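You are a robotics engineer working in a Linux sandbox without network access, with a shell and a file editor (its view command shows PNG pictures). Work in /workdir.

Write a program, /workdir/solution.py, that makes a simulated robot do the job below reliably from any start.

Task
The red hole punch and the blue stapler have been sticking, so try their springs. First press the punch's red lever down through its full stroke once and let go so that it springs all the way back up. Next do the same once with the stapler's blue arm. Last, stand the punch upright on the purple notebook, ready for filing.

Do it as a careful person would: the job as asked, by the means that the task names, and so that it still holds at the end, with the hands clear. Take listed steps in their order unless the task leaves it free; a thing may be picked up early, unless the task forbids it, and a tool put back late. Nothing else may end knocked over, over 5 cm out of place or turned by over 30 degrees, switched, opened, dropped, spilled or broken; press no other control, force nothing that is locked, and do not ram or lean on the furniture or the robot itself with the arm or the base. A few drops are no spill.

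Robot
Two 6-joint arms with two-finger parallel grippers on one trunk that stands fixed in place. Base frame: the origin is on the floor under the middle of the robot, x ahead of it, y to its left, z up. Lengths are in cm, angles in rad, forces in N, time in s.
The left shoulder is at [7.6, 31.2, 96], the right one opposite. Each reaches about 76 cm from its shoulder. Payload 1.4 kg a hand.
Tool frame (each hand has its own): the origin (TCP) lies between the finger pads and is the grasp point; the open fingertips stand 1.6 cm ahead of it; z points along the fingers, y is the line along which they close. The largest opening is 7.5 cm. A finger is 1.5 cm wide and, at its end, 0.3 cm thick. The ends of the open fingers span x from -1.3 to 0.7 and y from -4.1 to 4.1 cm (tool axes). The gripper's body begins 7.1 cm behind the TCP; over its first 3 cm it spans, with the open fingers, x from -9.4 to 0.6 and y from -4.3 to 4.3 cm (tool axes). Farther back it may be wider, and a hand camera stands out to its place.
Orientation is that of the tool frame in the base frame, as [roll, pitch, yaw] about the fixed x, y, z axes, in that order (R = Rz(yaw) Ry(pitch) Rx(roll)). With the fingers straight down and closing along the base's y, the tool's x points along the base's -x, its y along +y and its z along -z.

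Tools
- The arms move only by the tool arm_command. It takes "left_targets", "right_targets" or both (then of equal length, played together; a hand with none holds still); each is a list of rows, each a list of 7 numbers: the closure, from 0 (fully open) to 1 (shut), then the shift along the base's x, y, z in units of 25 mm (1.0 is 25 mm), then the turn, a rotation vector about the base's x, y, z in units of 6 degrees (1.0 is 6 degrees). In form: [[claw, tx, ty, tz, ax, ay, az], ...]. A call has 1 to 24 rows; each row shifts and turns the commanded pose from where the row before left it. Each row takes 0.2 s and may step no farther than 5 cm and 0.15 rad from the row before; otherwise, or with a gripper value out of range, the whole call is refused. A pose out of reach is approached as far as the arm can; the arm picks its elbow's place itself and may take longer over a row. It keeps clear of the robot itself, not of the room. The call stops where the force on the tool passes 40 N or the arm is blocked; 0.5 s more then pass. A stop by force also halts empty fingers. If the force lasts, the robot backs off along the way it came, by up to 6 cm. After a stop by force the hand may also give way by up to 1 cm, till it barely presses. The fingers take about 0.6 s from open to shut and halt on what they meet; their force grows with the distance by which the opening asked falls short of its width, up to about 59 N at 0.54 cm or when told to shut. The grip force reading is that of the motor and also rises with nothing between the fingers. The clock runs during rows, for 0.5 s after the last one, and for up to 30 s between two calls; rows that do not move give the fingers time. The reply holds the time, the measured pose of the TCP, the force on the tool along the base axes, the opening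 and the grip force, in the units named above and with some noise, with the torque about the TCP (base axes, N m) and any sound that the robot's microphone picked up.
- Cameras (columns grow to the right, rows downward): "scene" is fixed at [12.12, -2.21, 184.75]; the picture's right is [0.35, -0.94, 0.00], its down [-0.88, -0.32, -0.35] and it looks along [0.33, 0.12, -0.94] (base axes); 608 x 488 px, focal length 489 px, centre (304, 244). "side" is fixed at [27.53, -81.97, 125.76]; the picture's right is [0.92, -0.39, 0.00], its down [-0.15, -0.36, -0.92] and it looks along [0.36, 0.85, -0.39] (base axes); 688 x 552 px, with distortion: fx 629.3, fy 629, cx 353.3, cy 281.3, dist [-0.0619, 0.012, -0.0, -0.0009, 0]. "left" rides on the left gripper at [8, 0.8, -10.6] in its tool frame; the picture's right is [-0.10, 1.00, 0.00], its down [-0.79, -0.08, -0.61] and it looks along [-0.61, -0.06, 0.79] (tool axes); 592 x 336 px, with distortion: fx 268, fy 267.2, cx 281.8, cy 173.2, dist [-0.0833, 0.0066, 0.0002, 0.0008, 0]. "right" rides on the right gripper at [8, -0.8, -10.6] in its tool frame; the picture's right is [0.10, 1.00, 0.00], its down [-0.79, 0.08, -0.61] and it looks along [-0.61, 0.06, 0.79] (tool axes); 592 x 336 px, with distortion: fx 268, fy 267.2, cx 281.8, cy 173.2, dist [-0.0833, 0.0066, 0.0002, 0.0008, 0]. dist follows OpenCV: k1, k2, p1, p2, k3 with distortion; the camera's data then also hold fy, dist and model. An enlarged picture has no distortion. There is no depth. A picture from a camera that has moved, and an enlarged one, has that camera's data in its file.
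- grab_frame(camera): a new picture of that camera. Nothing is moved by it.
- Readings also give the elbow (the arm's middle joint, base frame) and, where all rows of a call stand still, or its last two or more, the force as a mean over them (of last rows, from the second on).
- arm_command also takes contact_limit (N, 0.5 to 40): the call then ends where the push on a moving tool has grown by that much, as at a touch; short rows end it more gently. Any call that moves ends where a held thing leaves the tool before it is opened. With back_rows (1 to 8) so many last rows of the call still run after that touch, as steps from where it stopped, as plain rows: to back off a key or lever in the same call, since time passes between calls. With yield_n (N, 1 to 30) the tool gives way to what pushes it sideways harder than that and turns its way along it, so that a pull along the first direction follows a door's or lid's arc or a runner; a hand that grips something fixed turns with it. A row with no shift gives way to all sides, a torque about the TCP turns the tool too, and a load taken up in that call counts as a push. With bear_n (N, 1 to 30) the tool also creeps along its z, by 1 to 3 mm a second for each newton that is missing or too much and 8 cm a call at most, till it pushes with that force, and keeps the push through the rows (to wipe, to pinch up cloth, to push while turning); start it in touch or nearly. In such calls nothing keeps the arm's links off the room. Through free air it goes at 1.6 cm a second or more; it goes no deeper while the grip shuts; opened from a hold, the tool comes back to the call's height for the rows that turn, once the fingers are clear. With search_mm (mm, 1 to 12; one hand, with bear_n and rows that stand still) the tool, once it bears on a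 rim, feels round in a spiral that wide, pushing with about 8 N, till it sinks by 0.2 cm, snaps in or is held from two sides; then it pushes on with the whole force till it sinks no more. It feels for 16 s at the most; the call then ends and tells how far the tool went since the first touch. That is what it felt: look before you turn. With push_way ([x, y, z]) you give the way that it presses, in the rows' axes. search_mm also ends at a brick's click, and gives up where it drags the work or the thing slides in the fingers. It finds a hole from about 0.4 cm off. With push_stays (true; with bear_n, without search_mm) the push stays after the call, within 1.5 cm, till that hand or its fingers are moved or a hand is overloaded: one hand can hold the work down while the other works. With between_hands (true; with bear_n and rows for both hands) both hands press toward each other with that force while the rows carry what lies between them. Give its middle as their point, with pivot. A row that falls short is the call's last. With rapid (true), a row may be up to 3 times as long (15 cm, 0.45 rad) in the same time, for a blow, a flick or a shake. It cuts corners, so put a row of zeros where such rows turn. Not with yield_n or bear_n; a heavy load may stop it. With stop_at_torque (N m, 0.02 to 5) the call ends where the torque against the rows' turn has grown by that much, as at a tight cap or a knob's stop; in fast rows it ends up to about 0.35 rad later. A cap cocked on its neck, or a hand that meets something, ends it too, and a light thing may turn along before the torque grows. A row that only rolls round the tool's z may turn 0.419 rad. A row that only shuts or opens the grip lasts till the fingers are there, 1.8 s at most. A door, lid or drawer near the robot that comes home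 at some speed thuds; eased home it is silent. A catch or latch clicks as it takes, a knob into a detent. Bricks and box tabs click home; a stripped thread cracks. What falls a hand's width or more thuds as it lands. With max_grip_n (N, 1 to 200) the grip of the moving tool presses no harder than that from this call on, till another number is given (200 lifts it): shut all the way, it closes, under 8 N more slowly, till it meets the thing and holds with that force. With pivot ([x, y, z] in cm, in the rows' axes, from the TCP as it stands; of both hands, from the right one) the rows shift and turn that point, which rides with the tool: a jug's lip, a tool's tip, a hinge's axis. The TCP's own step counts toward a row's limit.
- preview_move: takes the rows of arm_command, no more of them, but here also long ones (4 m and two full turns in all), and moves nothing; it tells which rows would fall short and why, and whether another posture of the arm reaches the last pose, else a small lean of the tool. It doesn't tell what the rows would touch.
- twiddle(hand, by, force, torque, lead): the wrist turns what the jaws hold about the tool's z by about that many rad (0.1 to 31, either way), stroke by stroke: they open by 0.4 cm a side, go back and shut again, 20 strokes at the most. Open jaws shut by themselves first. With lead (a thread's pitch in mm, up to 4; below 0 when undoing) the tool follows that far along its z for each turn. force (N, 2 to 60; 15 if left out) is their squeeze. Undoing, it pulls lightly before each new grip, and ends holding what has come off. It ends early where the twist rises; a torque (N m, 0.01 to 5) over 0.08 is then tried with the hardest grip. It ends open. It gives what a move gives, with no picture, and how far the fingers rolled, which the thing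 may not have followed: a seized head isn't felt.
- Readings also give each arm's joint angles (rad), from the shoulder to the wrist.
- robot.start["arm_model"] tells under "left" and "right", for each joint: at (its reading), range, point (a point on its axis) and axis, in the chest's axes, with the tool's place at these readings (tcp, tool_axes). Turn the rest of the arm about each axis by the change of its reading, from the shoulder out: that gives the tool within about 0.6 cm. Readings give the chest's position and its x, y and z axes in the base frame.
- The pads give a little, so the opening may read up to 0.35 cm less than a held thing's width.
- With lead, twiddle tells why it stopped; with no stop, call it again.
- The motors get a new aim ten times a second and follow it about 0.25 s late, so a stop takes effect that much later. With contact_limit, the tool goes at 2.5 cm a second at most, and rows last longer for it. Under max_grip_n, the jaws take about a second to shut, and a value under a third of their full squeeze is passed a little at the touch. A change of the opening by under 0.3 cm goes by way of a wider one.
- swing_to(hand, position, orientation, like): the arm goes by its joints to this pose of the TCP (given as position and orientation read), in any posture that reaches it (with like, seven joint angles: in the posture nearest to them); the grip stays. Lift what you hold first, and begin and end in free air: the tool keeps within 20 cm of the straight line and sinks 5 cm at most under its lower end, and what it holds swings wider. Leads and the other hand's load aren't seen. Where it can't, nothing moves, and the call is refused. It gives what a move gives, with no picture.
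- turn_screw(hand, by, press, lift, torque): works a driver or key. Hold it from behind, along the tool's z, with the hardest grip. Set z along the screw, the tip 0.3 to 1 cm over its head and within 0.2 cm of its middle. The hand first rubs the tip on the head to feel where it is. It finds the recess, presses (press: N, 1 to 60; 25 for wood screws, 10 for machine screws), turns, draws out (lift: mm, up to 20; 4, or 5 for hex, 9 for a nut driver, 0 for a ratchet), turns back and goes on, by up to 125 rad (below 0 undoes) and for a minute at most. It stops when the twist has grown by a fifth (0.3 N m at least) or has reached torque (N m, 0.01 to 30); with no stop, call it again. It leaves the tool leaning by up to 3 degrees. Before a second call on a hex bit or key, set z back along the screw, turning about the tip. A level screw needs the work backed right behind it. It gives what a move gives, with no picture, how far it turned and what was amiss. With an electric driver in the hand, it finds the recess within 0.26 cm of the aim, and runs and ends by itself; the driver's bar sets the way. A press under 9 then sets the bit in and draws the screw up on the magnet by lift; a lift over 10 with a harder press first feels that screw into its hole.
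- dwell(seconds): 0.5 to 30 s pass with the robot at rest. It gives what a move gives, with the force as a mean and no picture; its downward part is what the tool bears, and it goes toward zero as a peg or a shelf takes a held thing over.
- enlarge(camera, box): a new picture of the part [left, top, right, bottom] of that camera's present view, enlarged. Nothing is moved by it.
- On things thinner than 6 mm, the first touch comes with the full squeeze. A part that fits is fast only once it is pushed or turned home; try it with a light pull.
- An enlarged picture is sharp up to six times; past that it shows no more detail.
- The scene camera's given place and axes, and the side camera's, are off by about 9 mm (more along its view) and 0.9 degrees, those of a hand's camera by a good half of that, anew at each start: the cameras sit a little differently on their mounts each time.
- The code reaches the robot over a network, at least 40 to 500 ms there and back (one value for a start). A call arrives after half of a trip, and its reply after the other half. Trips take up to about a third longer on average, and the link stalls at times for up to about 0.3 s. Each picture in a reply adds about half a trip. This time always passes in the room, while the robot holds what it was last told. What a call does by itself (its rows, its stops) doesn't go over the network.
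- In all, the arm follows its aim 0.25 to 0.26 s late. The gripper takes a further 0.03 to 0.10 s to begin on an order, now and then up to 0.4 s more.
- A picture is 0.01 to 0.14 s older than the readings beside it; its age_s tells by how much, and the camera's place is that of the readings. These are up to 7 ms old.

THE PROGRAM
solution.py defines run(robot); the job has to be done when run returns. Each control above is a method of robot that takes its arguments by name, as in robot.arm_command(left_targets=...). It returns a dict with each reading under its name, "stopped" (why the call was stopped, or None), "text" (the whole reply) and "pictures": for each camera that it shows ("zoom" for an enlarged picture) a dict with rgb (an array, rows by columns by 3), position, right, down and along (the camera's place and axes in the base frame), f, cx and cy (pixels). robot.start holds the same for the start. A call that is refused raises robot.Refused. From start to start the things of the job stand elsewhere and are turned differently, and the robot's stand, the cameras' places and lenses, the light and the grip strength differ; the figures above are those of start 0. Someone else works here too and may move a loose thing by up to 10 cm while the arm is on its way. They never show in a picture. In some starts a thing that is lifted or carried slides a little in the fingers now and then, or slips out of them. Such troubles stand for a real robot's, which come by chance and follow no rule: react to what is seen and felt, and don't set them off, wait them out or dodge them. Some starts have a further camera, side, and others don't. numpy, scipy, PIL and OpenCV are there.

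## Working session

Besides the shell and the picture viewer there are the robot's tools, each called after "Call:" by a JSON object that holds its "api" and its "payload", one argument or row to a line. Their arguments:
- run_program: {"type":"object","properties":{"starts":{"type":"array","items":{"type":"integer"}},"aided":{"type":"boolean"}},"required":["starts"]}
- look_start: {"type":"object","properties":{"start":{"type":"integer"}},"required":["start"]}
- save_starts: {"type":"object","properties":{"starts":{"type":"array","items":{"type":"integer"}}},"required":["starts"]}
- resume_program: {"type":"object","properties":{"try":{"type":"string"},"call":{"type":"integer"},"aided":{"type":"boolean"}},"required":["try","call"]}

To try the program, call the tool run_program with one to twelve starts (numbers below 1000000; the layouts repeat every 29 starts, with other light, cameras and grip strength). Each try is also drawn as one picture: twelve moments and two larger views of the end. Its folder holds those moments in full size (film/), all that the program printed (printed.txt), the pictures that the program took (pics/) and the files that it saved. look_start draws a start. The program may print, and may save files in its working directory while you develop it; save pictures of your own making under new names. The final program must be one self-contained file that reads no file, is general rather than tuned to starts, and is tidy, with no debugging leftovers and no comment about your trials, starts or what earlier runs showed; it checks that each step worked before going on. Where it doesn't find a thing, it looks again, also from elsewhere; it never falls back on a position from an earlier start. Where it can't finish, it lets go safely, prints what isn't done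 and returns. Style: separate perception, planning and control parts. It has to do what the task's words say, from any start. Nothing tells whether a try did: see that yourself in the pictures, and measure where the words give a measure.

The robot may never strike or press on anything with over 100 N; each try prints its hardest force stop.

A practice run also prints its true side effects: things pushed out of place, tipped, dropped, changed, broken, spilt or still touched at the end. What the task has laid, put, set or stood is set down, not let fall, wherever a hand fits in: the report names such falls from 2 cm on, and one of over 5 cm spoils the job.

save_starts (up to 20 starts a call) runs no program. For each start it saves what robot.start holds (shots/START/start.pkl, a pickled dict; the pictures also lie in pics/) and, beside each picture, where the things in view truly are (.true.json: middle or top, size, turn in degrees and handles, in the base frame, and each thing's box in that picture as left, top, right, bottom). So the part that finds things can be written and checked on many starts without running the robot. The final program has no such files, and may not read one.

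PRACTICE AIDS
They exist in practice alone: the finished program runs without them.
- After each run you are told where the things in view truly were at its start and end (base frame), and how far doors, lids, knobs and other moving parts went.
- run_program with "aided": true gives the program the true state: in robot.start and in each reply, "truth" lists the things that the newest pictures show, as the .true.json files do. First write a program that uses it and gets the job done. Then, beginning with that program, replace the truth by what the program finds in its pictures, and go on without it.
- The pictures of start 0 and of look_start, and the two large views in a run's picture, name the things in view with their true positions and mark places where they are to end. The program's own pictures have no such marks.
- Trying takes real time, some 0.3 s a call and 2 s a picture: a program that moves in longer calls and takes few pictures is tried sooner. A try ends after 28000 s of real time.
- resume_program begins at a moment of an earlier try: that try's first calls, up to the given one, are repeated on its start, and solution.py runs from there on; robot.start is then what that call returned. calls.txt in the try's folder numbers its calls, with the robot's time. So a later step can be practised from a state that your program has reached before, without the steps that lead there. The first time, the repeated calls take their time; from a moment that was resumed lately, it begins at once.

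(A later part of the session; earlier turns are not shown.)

Call:
{"api": "run_program", "payload": {
  "starts": [232,234,238,241,245,247,248,249,250,251,252,253],
  "aided": true
}}

```text
start 232: the program ran to its end; ended at 203 s after 124 calls; force stops 0; side effects: none; picture: runs/037_start232/film.png
truly, at the start (base frame, cm): hole punch lever middle [55.7, 20.6, 85.8], turned to -0.0 degrees (shut 0.0, open 16.0); stapler arm middle [59.1, 5.0, 84.1], turned to -0.0 degrees (shut 0.0, open 9.0); hole punch middle [56.6, 20.1, 81.9], turned -120.0 degrees; notebook middle [63.3, -27.9, 80.6], turned 0.0 degrees; sponge middle [58.7, -45.0, 81.6]; mug middle [60.7, -8.0, 84.7], turned 150.0 degrees; spray bottle middle [76.7, -43.0, 93.5], turned -90.0 degrees; spray bottle trigger middle [76.7, -39.3, 102.5], turned to -0.0 degrees (shut 0.0, open 20.0); stapler middle [59.0, 5.0, 81.6], turned 0.0 degrees; tumbler middle [78.7, -15.0, 84.6], turned 0.0 degrees
truly, at the end (base frame, cm): hole punch lever middle [62.5, -27.2, 87.1], turned to -0.0 degrees (shut 0.0, open 16.0); stapler arm middle [59.1, 5.0, 84.1], turned to -0.0 degrees (shut 0.0, open 9.0); hole punch middle [62.8, -28.1, 83.2], turned -160.0 degrees; notebook middle [63.3, -27.9, 80.6], turned 0.0 degrees; sponge middle [58.7, -45.0, 81.6]
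truly, parts that move: hole punch lever turns from 0 (shut) to 16 (open) degrees: -0 at the start, -0 to 16 on the way, -0 at the end; stapler arm turns from 0 (shut) to 9 (open) degrees: -0 at the start, -0 to 9 on the way, -0 at the end; spray bottle trigger turns from 0 (shut) to 20 (open) degrees: -0 at the start, -0 to -0 on the way, -0 at the end; top sideboard drawer slides from 0 (shut) to 308 (open) mm: 0 at the start, 0 to 0 on the way, 0 at the end
Trying again: the hole punch does not stand as it did
Trying again: the hole punch does not stand as it did
Trying again: the hole punch does not stand as it did
Trying again: cannot get at the punch
Done.

start 234: the program ran to its end; ended at 154 s after 101 calls; force stops 0; side effects: none; picture: runs/037_start234/film.png
truly, at the start (base frame, cm): hole punch lever middle [67.4, 23.5, 85.8], turned to -0.0 degrees (shut 0.0, open 16.0); stapler arm middle [64.1, 10.0, 84.1], turned to -0.0 degrees (shut 0.0, open 9.0); hole punch middle [66.7, 22.7, 81.9], turned 137.0 degrees; notebook middle [65.5, -23.1, 80.6], turned 89.0 degrees; sponge middle [63.7, -40.0, 81.6]; mug middle [65.7, -3.0, 84.7], turned 150.0 degrees; spray bottle middle [81.7, -38.0, 93.5], turned -90.0 degrees; spray bottle trigger middle [81.7, -34.3, 102.5], turned to -0.0 degrees (shut 0.0, open 20.0)
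truly, at the end (base frame, cm): hole punch lever middle [63.2, -21.3, 87.1], turned to -0.0 degrees (shut 0.0, open 16.0); stapler arm middle [64.1, 10.0, 84.1], turned to -0.0 degrees (shut 0.0, open 9.0); hole punch middle [62.7, -22.2, 83.2], turned 150.0 degrees; notebook middle [65.5, -23.1, 80.6], turned 89.0 degrees
truly, parts that move: hole punch lever turns from 0 (shut) to 16 (open) degrees: -0 at the start, -0 to 16 on the way, -0 at the end; stapler arm turns from 0 (shut) to 9 (open) degrees: -0 at the start, -0 to 9 on the way, -0 at the end; spray bottle trigger turns from 0 (shut) to 20 (open) degrees: -0 at the start, -0 to -0 on the way, -0 at the end; top sideboard drawer slides from 0 (shut) to 308 (open) mm: 0 at the start, 0 to 0 on the way, 0 at the end
Done.

start 238: the program ran to its end; ended at 148 s after 98 calls; force stops 0; side effects: none; picture: runs/037_start238/film.png
truly, at the start (base frame, cm): hole punch lever middle [52.0, 18.6, 85.8], turned to -0.0 degrees (shut 0.0, open 16.0); stapler arm middle [59.1, 5.0, 84.1], turned to -0.0 degrees (shut 0.0, open 9.0); hole punch middle [52.0, 19.6, 81.9], turned -1.0 degrees; notebook middle [59.6, -24.7, 80.6], turned 85.0 degrees; sponge middle [58.7, -45.0, 81.6]; mug middle [60.7, -8.0, 84.7], turned 150.0 degrees; spray bottle middle [76.7, -43.0, 93.5], turned -90.0 degrees; spray bottle trigger middle [76.7, -39.3, 102.5], turned to -0.0 degrees (shut 0.0, open 20.0); stapler middle [59.0, 5.0, 81.6], turned 0.0 degrees; tumbler middle [78.7, -15.0, 84.6], turned 0.0 degrees
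truly, at the end (base frame, cm): hole punch lever middle [56.8, -24.5, 87.1], turned to -0.0 degrees (shut 0.0, open 16.0); stapler arm middle [59.1, 5.0, 84.1], turned to -0.0 degrees (shut 0.0, open 9.0); hole punch middle [57.8, -24.6, 83.2], turned -93.0 degrees; notebook middle [59.6, -24.7, 80.6], turned 85.0 degrees; sponge middle [58.7, -45.0, 81.6]
truly, parts that move: hole punch lever turns from 0 (shut) to 16 (open) degrees: -0 at the start, -0 to 16 on the way, -0 at the end; stapler arm turns from 0 (shut) to 9 (open) degrees: -0 at the start, -0 to 9 on the way, -0 at the end; spray bottle trigger turns from 0 (shut) to 20 (open) degrees: -0 at the start, -0 to -0 on the way, -0 at the end; top sideboard drawer slides from 0 (shut) to 308 (open) mm: 0 at the start, 0 to 0 on the way, 0 at the end
Done.

start 241: the program ran to its end; ended at 195 s after 122 calls; force stops 0; side effects: none; picture: runs/037_start241/film.png
truly, at the start (base frame, cm): hole punch lever middle [60.0, 26.5, 85.8], turned to -0.0 degrees (shut 0.0, open 16.0); stapler arm middle [64.1, 15.0, 84.1], turned to -0.0 degrees (shut 0.0, open 9.0); hole punch middle [60.9, 27.0, 81.9], turned -59.0 degrees; notebook middle [59.7, -18.8, 80.6], turned -83.0 degrees; sponge middle [63.7, -35.0, 81.6]; mug middle [65.7, 2.0, 84.7], turned 150.0 degrees; spray bottle middle [81.7, -33.0, 93.5], turned -90.0 degrees; spray bottle trigger middle [81.7, -29.3, 102.5], turned to -0.0 degrees (shut 0.0, open 20.0)
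truly, at the end (base frame, cm): hole punch lever middle [58.6, -18.9, 87.1], turned to -0.0 degrees (shut 0.0, open 16.0); stapler arm middle [64.1, 15.0, 84.1], turned to -0.0 degrees (shut 0.0, open 9.0); hole punch middle [59.7, -18.9, 83.2], turned -91.0 degrees; notebook middle [59.7, -18.8, 80.6], turned -83.0 degrees
truly, parts that move: hole punch lever turns from 0 (shut) to 16 (open) degrees: -0 at the start, -0 to 16 on the way, -0 at the end; stapler arm turns from 0 (shut) to 9 (open) degrees: -0 at the start, -0 to 9 on the way, -0 at the end; spray bottle trigger turns from 0 (shut) to 20 (open) degrees: -0 at the start, -0 to -0 on the way, -0 at the end; top sideboard drawer slides from 0 (shut) to 308 (open) mm: 0 at the start, 0 to 0 on the way, 0 at the end
Trying again: the hole punch is not to be seen where it was
Done.

start 245: the program ran to its end; ended at 189 s after 117 calls; force stops 0; side effects: none; picture: runs/037_start245/film.png
truly, at the start (base frame, cm): hole punch lever middle [53.3, 20.4, 85.8], turned to -0.0 degrees (shut 0.0, open 16.0); stapler arm middle [59.1, 10.0, 84.1], turned to -0.0 degrees (shut 0.0, open 9.0); hole punch middle [54.3, 20.7, 81.9], turned -71.0 degrees; notebook middle [58.6, -19.4, 80.6], turned -87.0 degrees; sponge middle [58.7, -40.0, 81.6]; mug middle [60.7, -3.0, 84.7], turned 150.0 degrees; spray bottle middle [76.7, -38.0, 93.5], turned -90.0 degrees; spray bottle trigger middle [76.7, -34.3, 102.5], turned to -0.0 degrees (shut 0.0, open 20.0); tumbler middle [78.7, -10.0, 84.6], turned 0.0 degrees
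truly, at the end (base frame, cm): hole punch lever middle [57.1, -19.7, 87.1], turned to -0.0 degrees (shut 0.0, open 16.0); stapler arm middle [59.1, 10.0, 84.1], turned to -0.0 degrees (shut 0.0, open 9.0); hole punch middle [58.2, -19.7, 83.2], turned -90.0 degrees; notebook middle [58.6, -19.4, 80.6], turned -86.0 degrees; sponge middle [58.7, -40.0, 81.6]
truly, parts that move: hole punch lever turns from 0 (shut) to 16 (open) degrees: -0 at the start, -0 to 16 on the way, -0 at the end; stapler arm turns from 0 (shut) to 9 (open) degrees: -0 at the start, -0 to 9 on the way, -0 at the end; spray bottle trigger turns from 0 (shut) to 20 (open) degrees: -0 at the start, -0 to -0 on the way, -0 at the end; top sideboard drawer slides from 0 (shut) to 308 (open) mm: 0 at the start, 0 to 0 on the way, 0 at the end
Trying again: the fingers are not on the right spot of the hole punch
Done.

start 247: the program ran to its end; ended at 170 s after 101 calls; force stops 0; side effects: none; picture: runs/037_start247/film.png
truly, at the start (base frame, cm): hole punch lever middle [56.7, 21.9, 85.8], turned to -0.0 degrees (shut 0.0, open 16.0); stapler arm middle [59.1, 5.0, 84.1], turned to -0.0 degrees (shut 0.0, open 9.0); hole punch middle [57.7, 22.0, 81.9], turned -85.0 degrees; notebook middle [57.5, -26.7, 80.6], turned 102.0 degrees; sponge middle [58.7, -45.0, 81.6]; mug middle [60.7, -8.0, 84.7], turned 150.0 degrees; spray bottle middle [76.7, -43.0, 93.5], turned -90.0 degrees; stapler middle [59.0, 5.0, 81.6], turned 0.0 degrees; tumbler middle [78.7, -15.0, 84.6], turned 0.0 degrees
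truly, at the end (base frame, cm): hole punch lever middle [57.2, -27.0, 87.1], turned to -0.0 degrees (shut 0.0, open 16.0); stapler arm middle [59.1, 5.0, 84.1], turned to -0.0 degrees (shut 0.0, open 9.0); hole punch middle [58.2, -26.8, 83.2], turned -78.0 degrees; notebook middle [57.7, -26.6, 80.6], turned 102.0 degrees; sponge middle [58.7, -45.0, 81.6]
truly, parts that move: hole punch lever turns from 0 (shut) to 16 (open) degrees: -0 at the start, -0 to 16 on the way, -0 at the end; stapler arm turns from 0 (shut) to 9 (open) degrees: -0 at the start, -0 to 9 on the way, -0 at the end; top sideboard drawer slides from 0 (shut) to 308 (open) mm: 0 at the start, 0 to 0 on the way, 0 at the end; right sideboard door turns from 0 (shut) to 108 (open) degrees: 0 at the start, 0 to 0 on the way, 0 at the end
Done.

start 248: the program ran to its end; ended at 145 s after 92 calls; force stops 0; side effects: none; picture: runs/037_start248/film.png
truly, at the start (base frame, cm): hole punch lever middle [60.6, 20.4, 85.8], turned to -0.0 degrees (shut 0.0, open 16.0); stapler arm middle [59.1, 5.0, 84.1], turned to -0.0 degrees (shut 0.0, open 9.0); hole punch middle [61.4, 21.0, 81.9], turned -54.0 degrees; notebook middle [61.0, -27.0, 80.6], turned 0.0 degrees; mug middle [60.7, -8.0, 84.7], turned 150.0 degrees; stapler middle [59.0, 5.0, 81.6], turned 0.0 degrees
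truly, at the end (base frame, cm): hole punch lever middle [59.1, -26.3, 87.1], turned to -0.0 degrees (shut 0.0, open 16.0); stapler arm middle [59.1, 5.0, 84.1], turned to -0.0 degrees (shut 0.0, open 9.0); hole punch middle [60.1, -26.5, 83.2], turned -100.0 degrees; notebook middle [61.0, -27.0, 80.6], turned 0.0 degrees; sponge middle [58.7, -45.0, 81.6]
truly, parts that move: hole punch lever turns from 0 (shut) to 16 (open) degrees: -0 at the start, -0 to 16 on the way, -0 at the end; stapler arm turns from 0 (shut) to 9 (open) degrees: -0 at the start, -0 to 9 on the way, -0 at the end; top sideboard drawer slides from 0 (shut) to 308 (open) mm: 0 at the start, 0 to 0 on the way, 0 at the end; spray bottle trigger turns from 0 (shut) to 20 (open) degrees: -0 at the start, -0 to -0 on the way, -0 at the end
Done.

start 249: the program ran to its end; ended at 140 s after 98 calls; force stops 0; side effects: none; picture: runs/037_start249/film.png
truly, at the start (base frame, cm): hole punch lever middle [64.8, 29.9, 85.8], turned to -0.0 degrees (shut 0.0, open 16.0); stapler arm middle [59.1, 15.0, 84.1], turned to -0.0 degrees (shut 0.0, open 9.0); hole punch middle [65.7, 30.5, 81.9], turned -55.0 degrees; notebook middle [59.1, -17.0, 80.6], turned -67.0 degrees; sponge middle [58.7, -35.0, 81.6]; spray bottle middle [76.7, -33.0, 93.5], turned -90.0 degrees; mug middle [60.7, 2.0, 84.7], turned 150.0 degrees; spray bottle trigger middle [76.7, -29.3, 102.5], turned to -0.0 degrees (shut 0.0, open 20.0); stapler middle [59.0, 15.0, 81.6], turned 0.0 degrees
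truly, at the end (base frame, cm): hole punch lever middle [58.0, -17.4, 87.1], turned to -0.0 degrees (shut 0.0, open 16.0); stapler arm middle [59.1, 15.0, 84.1], turned to -0.0 degrees (shut 0.0, open 9.0); hole punch middle [59.0, -17.2, 83.2], turned -79.0 degrees; notebook middle [59.1, -17.0, 80.6], turned -67.0 degrees; sponge middle [58.7, -35.0, 81.6]
truly, parts that move: hole punch lever turns from 0 (shut) to 16 (open) degrees: -0 at the start, -0 to 16 on the way, -0 at the end; stapler arm turns from 0 (shut) to 9 (open) degrees: -0 at the start, -0 to 9 on the way, -0 at the end; spray bottle trigger turns from 0 (shut) to 20 (open) degrees: -0 at the start, -0 to -0 on the way, -0 at the end; top sideboard drawer slides from 0 (shut) to 308 (open) mm: 0 at the start, 0 to 0 on the way, 0 at the end
Done.

start 250: the program ran to its end; ended at 134 s after 96 calls; force stops 0; side effects: none; picture: runs/037_start250/film.png
truly, at the start (base frame, cm): hole punch lever middle [60.5, 24.6, 85.8], turned to -0.0 degrees (shut 0.0, open 16.0); stapler arm middle [59.1, 5.0, 84.1], turned to -0.0 degrees (shut 0.0, open 9.0); hole punch middle [61.3, 24.0, 81.9], turned -126.0 degrees; notebook middle [61.5, -24.2, 80.6], turned -94.0 degrees; sponge middle [58.7, -45.0, 81.6]; mug middle [60.7, -8.0, 84.7], turned 150.0 degrees; spray bottle middle [76.7, -43.0, 93.5], turned -90.0 degrees; spray bottle trigger middle [76.7, -39.3, 102.5], turned to -0.0 degrees (shut 0.0, open 20.0); stapler middle [59.0, 5.0, 81.6], turned 0.0 degrees; tumbler middle [78.7, -15.0, 84.6], turned 0.0 degrees
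truly, at the end (base frame, cm): hole punch lever middle [60.7, -23.5, 87.1], turned to -0.0 degrees (shut 0.0, open 16.0); stapler arm middle [59.1, 5.0, 84.1], turned to -0.0 degrees (shut 0.0, open 9.0); hole punch middle [60.9, -24.6, 83.2], turned -168.0 degrees; notebook middle [61.5, -24.2, 80.6], turned -94.0 degrees; sponge middle [58.7, -45.0, 81.6]
truly, parts that move: hole punch lever turns from 0 (shut) to 16 (open) degrees: -0 at the start, -0 to 16 on the way, -0 at the end; stapler arm turns from 0 (shut) to 9 (open) degrees: -0 at the start, -0 to 9 on the way, -0 at the end; spray bottle trigger turns from 0 (shut) to 20 (open) degrees: -0 at the start, -0 to -0 on the way, -0 at the end; top sideboard drawer slides from 0 (shut) to 308 (open) mm: 0 at the start, 0 to 0 on the way, 0 at the end
Done.

start 251: the program ran to its end; ended at 134 s after 104 calls; force stops 0; side effects: none; picture: runs/037_start251/film.png
truly, at the start (base frame, cm): hole punch lever middle [55.6, 24.0, 85.8], turned to -0.0 degrees (shut 0.0, open 16.0); stapler arm middle [59.1, 5.0, 84.1], turned to -0.0 degrees (shut 0.0, open 9.0); hole punch middle [55.5, 25.0, 81.9], turned 8.0 degrees; notebook middle [61.0, -27.0, 80.6], turned 0.0 degrees; sponge middle [58.7, -45.0, 81.6]; mug middle [60.7, -8.0, 84.7], turned 150.0 degrees; spray bottle middle [76.7, -43.0, 93.5], turned -90.0 degrees; spray bottle trigger middle [76.7, -39.3, 102.5], turned to -0.0 degrees (shut 0.0, open 20.0); stapler middle [59.0, 5.0, 81.6], turned 0.0 degrees; tumbler middle [78.7, -15.0, 84.6], turned 0.0 degrees
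truly, at the end (base frame, cm): hole punch lever middle [60.6, -27.2, 87.1], turned to -0.0 degrees (shut 0.0, open 16.0); stapler arm middle [59.1, 5.0, 84.1], turned to -0.0 degrees (shut 0.0, open 9.0); hole punch middle [61.6, -27.3, 83.2], turned -95.0 degrees; notebook middle [61.1, -27.0, 80.6], turned 0.0 degrees; sponge middle [58.7, -45.0, 81.6]
truly, parts that move: hole punch lever turns from 0 (shut) to 16 (open) degrees: -0 at the start, -0 to 16 on the way, -0 at the end; stapler arm turns from 0 (shut) to 9 (open) degrees: -0 at the start, -0 to 9 on the way, -0 at the end; spray bottle trigger turns from 0 (shut) to 20 (open) degrees: -0 at the start, -0 to -0 on the way, -0 at the end; top sideboard drawer slides from 0 (shut) to 308 (open) mm: 0 at the start, 0 to 0 on the way, 0 at the end
Done.

start 252: the program ran to its end; ended at 170 s after 118 calls; force stops 0; side effects: none; picture: runs/037_start252/film.png
truly, at the start (base frame, cm): hole punch lever middle [63.3, 23.9, 85.8], turned to -0.0 degrees (shut 0.0, open 16.0); stapler arm middle [59.1, 10.0, 84.1], turned to -0.0 degrees (shut 0.0, open 9.0); hole punch middle [63.2, 24.9, 81.9], turned 4.0 degrees; notebook middle [61.0, -22.0, 80.6], turned 0.0 degrees; sponge middle [58.7, -40.0, 81.6]; mug middle [60.7, -3.0, 84.7], turned 150.0 degrees; spray bottle middle [76.7, -38.0, 93.5], turned -90.0 degrees; spray bottle trigger middle [76.7, -34.3, 102.5], turned to -0.0 degrees (shut 0.0, open 20.0); stapler middle [59.0, 10.0, 81.6], turned 0.0 degrees; tumbler middle [78.7, -10.0, 84.6], turned 0.0 degrees
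truly, at the end (base frame, cm): hole punch lever middle [60.5, -21.2, 87.1], turned to -0.0 degrees (shut 0.0, open 16.0); stapler arm middle [59.1, 10.0, 84.1], turned to -0.0 degrees (shut 0.0, open 9.0); hole punch middle [61.4, -20.7, 83.2], turned -62.0 degrees; notebook middle [61.0, -22.0, 80.6], turned 0.0 degrees; sponge middle [58.7, -40.0, 81.6]
truly, parts that move: hole punch lever turns from 0 (shut) to 16 (open) degrees: -0 at the start, -0 to 16 on the way, -0 at the end; stapler arm turns from 0 (shut) to 9 (open) degrees: -0 at the start, -0 to 9 on the way, -0 at the end; spray bottle trigger turns from 0 (shut) to 20 (open) degrees: -0 at the start, -0 to -0 on the way, -0 at the end; top sideboard drawer slides from 0 (shut) to 308 (open) mm: 0 at the start, 0 to 0 on the way, 0 at the end
Trying again: the hole punch does not stand as it did
Done.

start 253: the program ran to its end; ended at 117 s after 90 calls; force stops 0; side effects: none; picture: runs/037_start253/film.png
truly, at the start (base frame, cm): hole punch lever middle [65.0, 26.0, 85.8], turned to -0.0 degrees (shut 0.0, open 16.0); stapler arm middle [59.1, 10.0, 84.1], turned to -0.0 degrees (shut 0.0, open 9.0); hole punch middle [64.8, 25.0, 81.9], turned 170.0 degrees; notebook middle [55.7, -24.5, 80.6], turned 89.0 degrees; sponge middle [58.7, -40.0, 81.6]; mug middle [60.7, -3.0, 84.7], turned 150.0 degrees; spray bottle middle [76.7, -38.0, 93.5], turned -90.0 degrees; spray bottle trigger middle [76.7, -34.3, 102.5], turned to -0.0 degrees (shut 0.0, open 20.0); tumbler middle [78.7, -10.0, 84.6], turned 0.0 degrees
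truly, at the end (base frame, cm): hole punch lever middle [56.9, 31.4, 85.8], turned to -0.0 degrees (shut 0.0, open 16.0); stapler arm middle [59.1, 10.0, 84.1], turned to -0.0 degrees (shut 0.0, open 9.0); hole punch middle [56.6, 30.5, 81.9], turned 160.0 degrees; notebook middle [55.7, -24.5, 80.6], turned 89.0 degrees; sponge middle [58.7, -40.0, 81.6]
truly, parts that move: hole punch lever turns from 0 (shut) to 16 (open) degrees: -0 at the start, -0 to 16 on the way, -0 at the end; stapler arm turns from 0 (shut) to 9 (open) degrees: -0 at the start, -0 to 9 on the way, -0 at the end; spray bottle trigger turns from 0 (shut) to 20 (open) degrees: -0 at the start, -0 to -0 on the way, -0 at the end; top sideboard drawer slides from 0 (shut) to 308 (open) mm: 0 at the start, 0 to 0 on the way, 0 at the end; desk lamp switch slides from 0 (shut) to 2 (open) mm: -0 at the start, -0 to -0 on the way, -0 at the end
Trying again: the hole punch does not stand as it did
Trying again: cannot get at the punch
Trying again: cannot get at the punch
Trying again: cannot get at the punch
Trying again: cannot get at the punch
Trying again: cannot get at the punch
Not done (cannot get at the punch): stand the punch on the notebook
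```

```bash
cd /workdir; python3 dev/sum.py 037 | sed 's/left/l/g; s/right/r/g; s/ 0.00 x0//g'
```

```text
037_start232 l s70 | >>> Trying again: the hole punch does not stand as it did | l s70 | >>> Trying again: the hole punch does not stand as it did | l s70 | >>> Trying again: the hole punch does not stand as it did | >>> Trying again: cannot get at the punch | l s70 0.24 x0 | P16.0@13.0N/16.7#47 | l s60 | S9.0@7.0N/10.2#72 | r d44/m0/n2.2 final [ 63.84 -27.75 81.33] yaw -160 h 16.2 | >>> Done.
037_start234 l s55 0.57 x0 | P16.0@14.0N/17.2#25 | l s60 | S9.0@5.8N/12.0#50 | l d105/m55/n1.75 final [ 63.61 -22.89 81.32] yaw 150 h 16.2 | tilt54#77 | >>> Done.
037_start238 l s70 | P16.0@16.8N/17.2#25 | l s60 | S9.0@6.8N/10.1#49 | r d-29/m10/n2.2 final [ 58.41 -24.88 81.33] yaw -90 h 16.2 | tilt12#75 | tilt12#79 | >>> Done.
037_start241 l s65 | >>> Trying again: the hole punch is not to be seen where it was | l s60 -0.50 x0 | P16.0@13.6N/17.2#44 | l s60 | S9.0@3.2N/11.5#70 | l d-15/m10/n2.2 final [ 59.32 -18.23 81.28] yaw -90 h 16.1 | tilt13#99 | >>> Done.
037_start245 l s75 | >>> Trying again: the fingers are not on the r spot of the hole punch | l s65 | P16.0@13.9N/15.8#42 | l s65 | S9.0@7.7N/10.2#69 | l d-15/m10/n2.2 final [ 59.33 -19.03 81.27] yaw -90 h 16.1 | tilt15#94 | >>> Done.
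037_start247 l s70 | P16.0@13.6N/16.4#23 | l s60 | S9.0@7.0N/10.5#50 | r d15/m0/u2.2 final [ 57.62 -26.47 81.32] yaw -80 h 16.2 | BLOCK#77 | tilt12#80 | >>> Done.
037_start248 l s60 | P16.0@13.4N/17.4#22 | l s60 | S9.0@6.7N/11.3#49 | r d-15/m10/u2.2 final [ 61.72 -26.75 81.32] yaw -100 h 16.2 | tilt12#76 | BLOCK#76 | BLOCK#77 | BLOCK#79 | BLOCK#80 | >>> Done.
037_start249 l s60 | P16.0@13.8N/15.2#24 | l s65 | S9.0@7.1N/11.5#49 | l d-29/m0/u2.2 final [ 59.53 -17.71 81.32] yaw -80 h 16.2 | >>> Done.
037_start250 l s65 | P16.0@13.7N/18.1#23 | l s60 | S9.0@8.1N/12.2#49 | l d59/m10/n2.2 final [ 60.09 -24.74 81.28] yaw -170 h 16.1 | tilt15#75 | BLOCK#79 | >>> Done.
037_start251 l s70 | P16.0@15.4N/16.2#25 | l s60 | S9.0@5.5N/11.9#49 | r d-29/m0/n2.2 final [ 61.64 -27. 81.33] yaw -90 h 16.2 | BLOCK#77 | tilt13#78 | >>> Done.
037_start252 l s55 | >>> Trying again: the hole punch does not stand as it did | l s65 | P16.0@16.2N/17.7#43 | l s65 | S9.0@6.8N/10.5#68 | r d-59/m0/n2.2 final [ 61.15 -20.22 81.31] yaw -60 h 16.1 | BLOCK#96 | >>> Done.
037_start253 l s60 0.50 x0 | >>> Trying again: the hole punch does not stand as it did | l s70 | P16.0@16.1N/16.7#43 | l s65 | S9.0@8.3N/11.6#67 | >>> Trying again: cannot get at the punch | >>> Trying again: cannot get at the punch | >>> Trying again: cannot get at the punch | >>> Trying again: cannot get at the punch | >>> Trying again: cannot get at the punch | >>> Not done (cannot get at the punch): stand the punch on the notebook
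```

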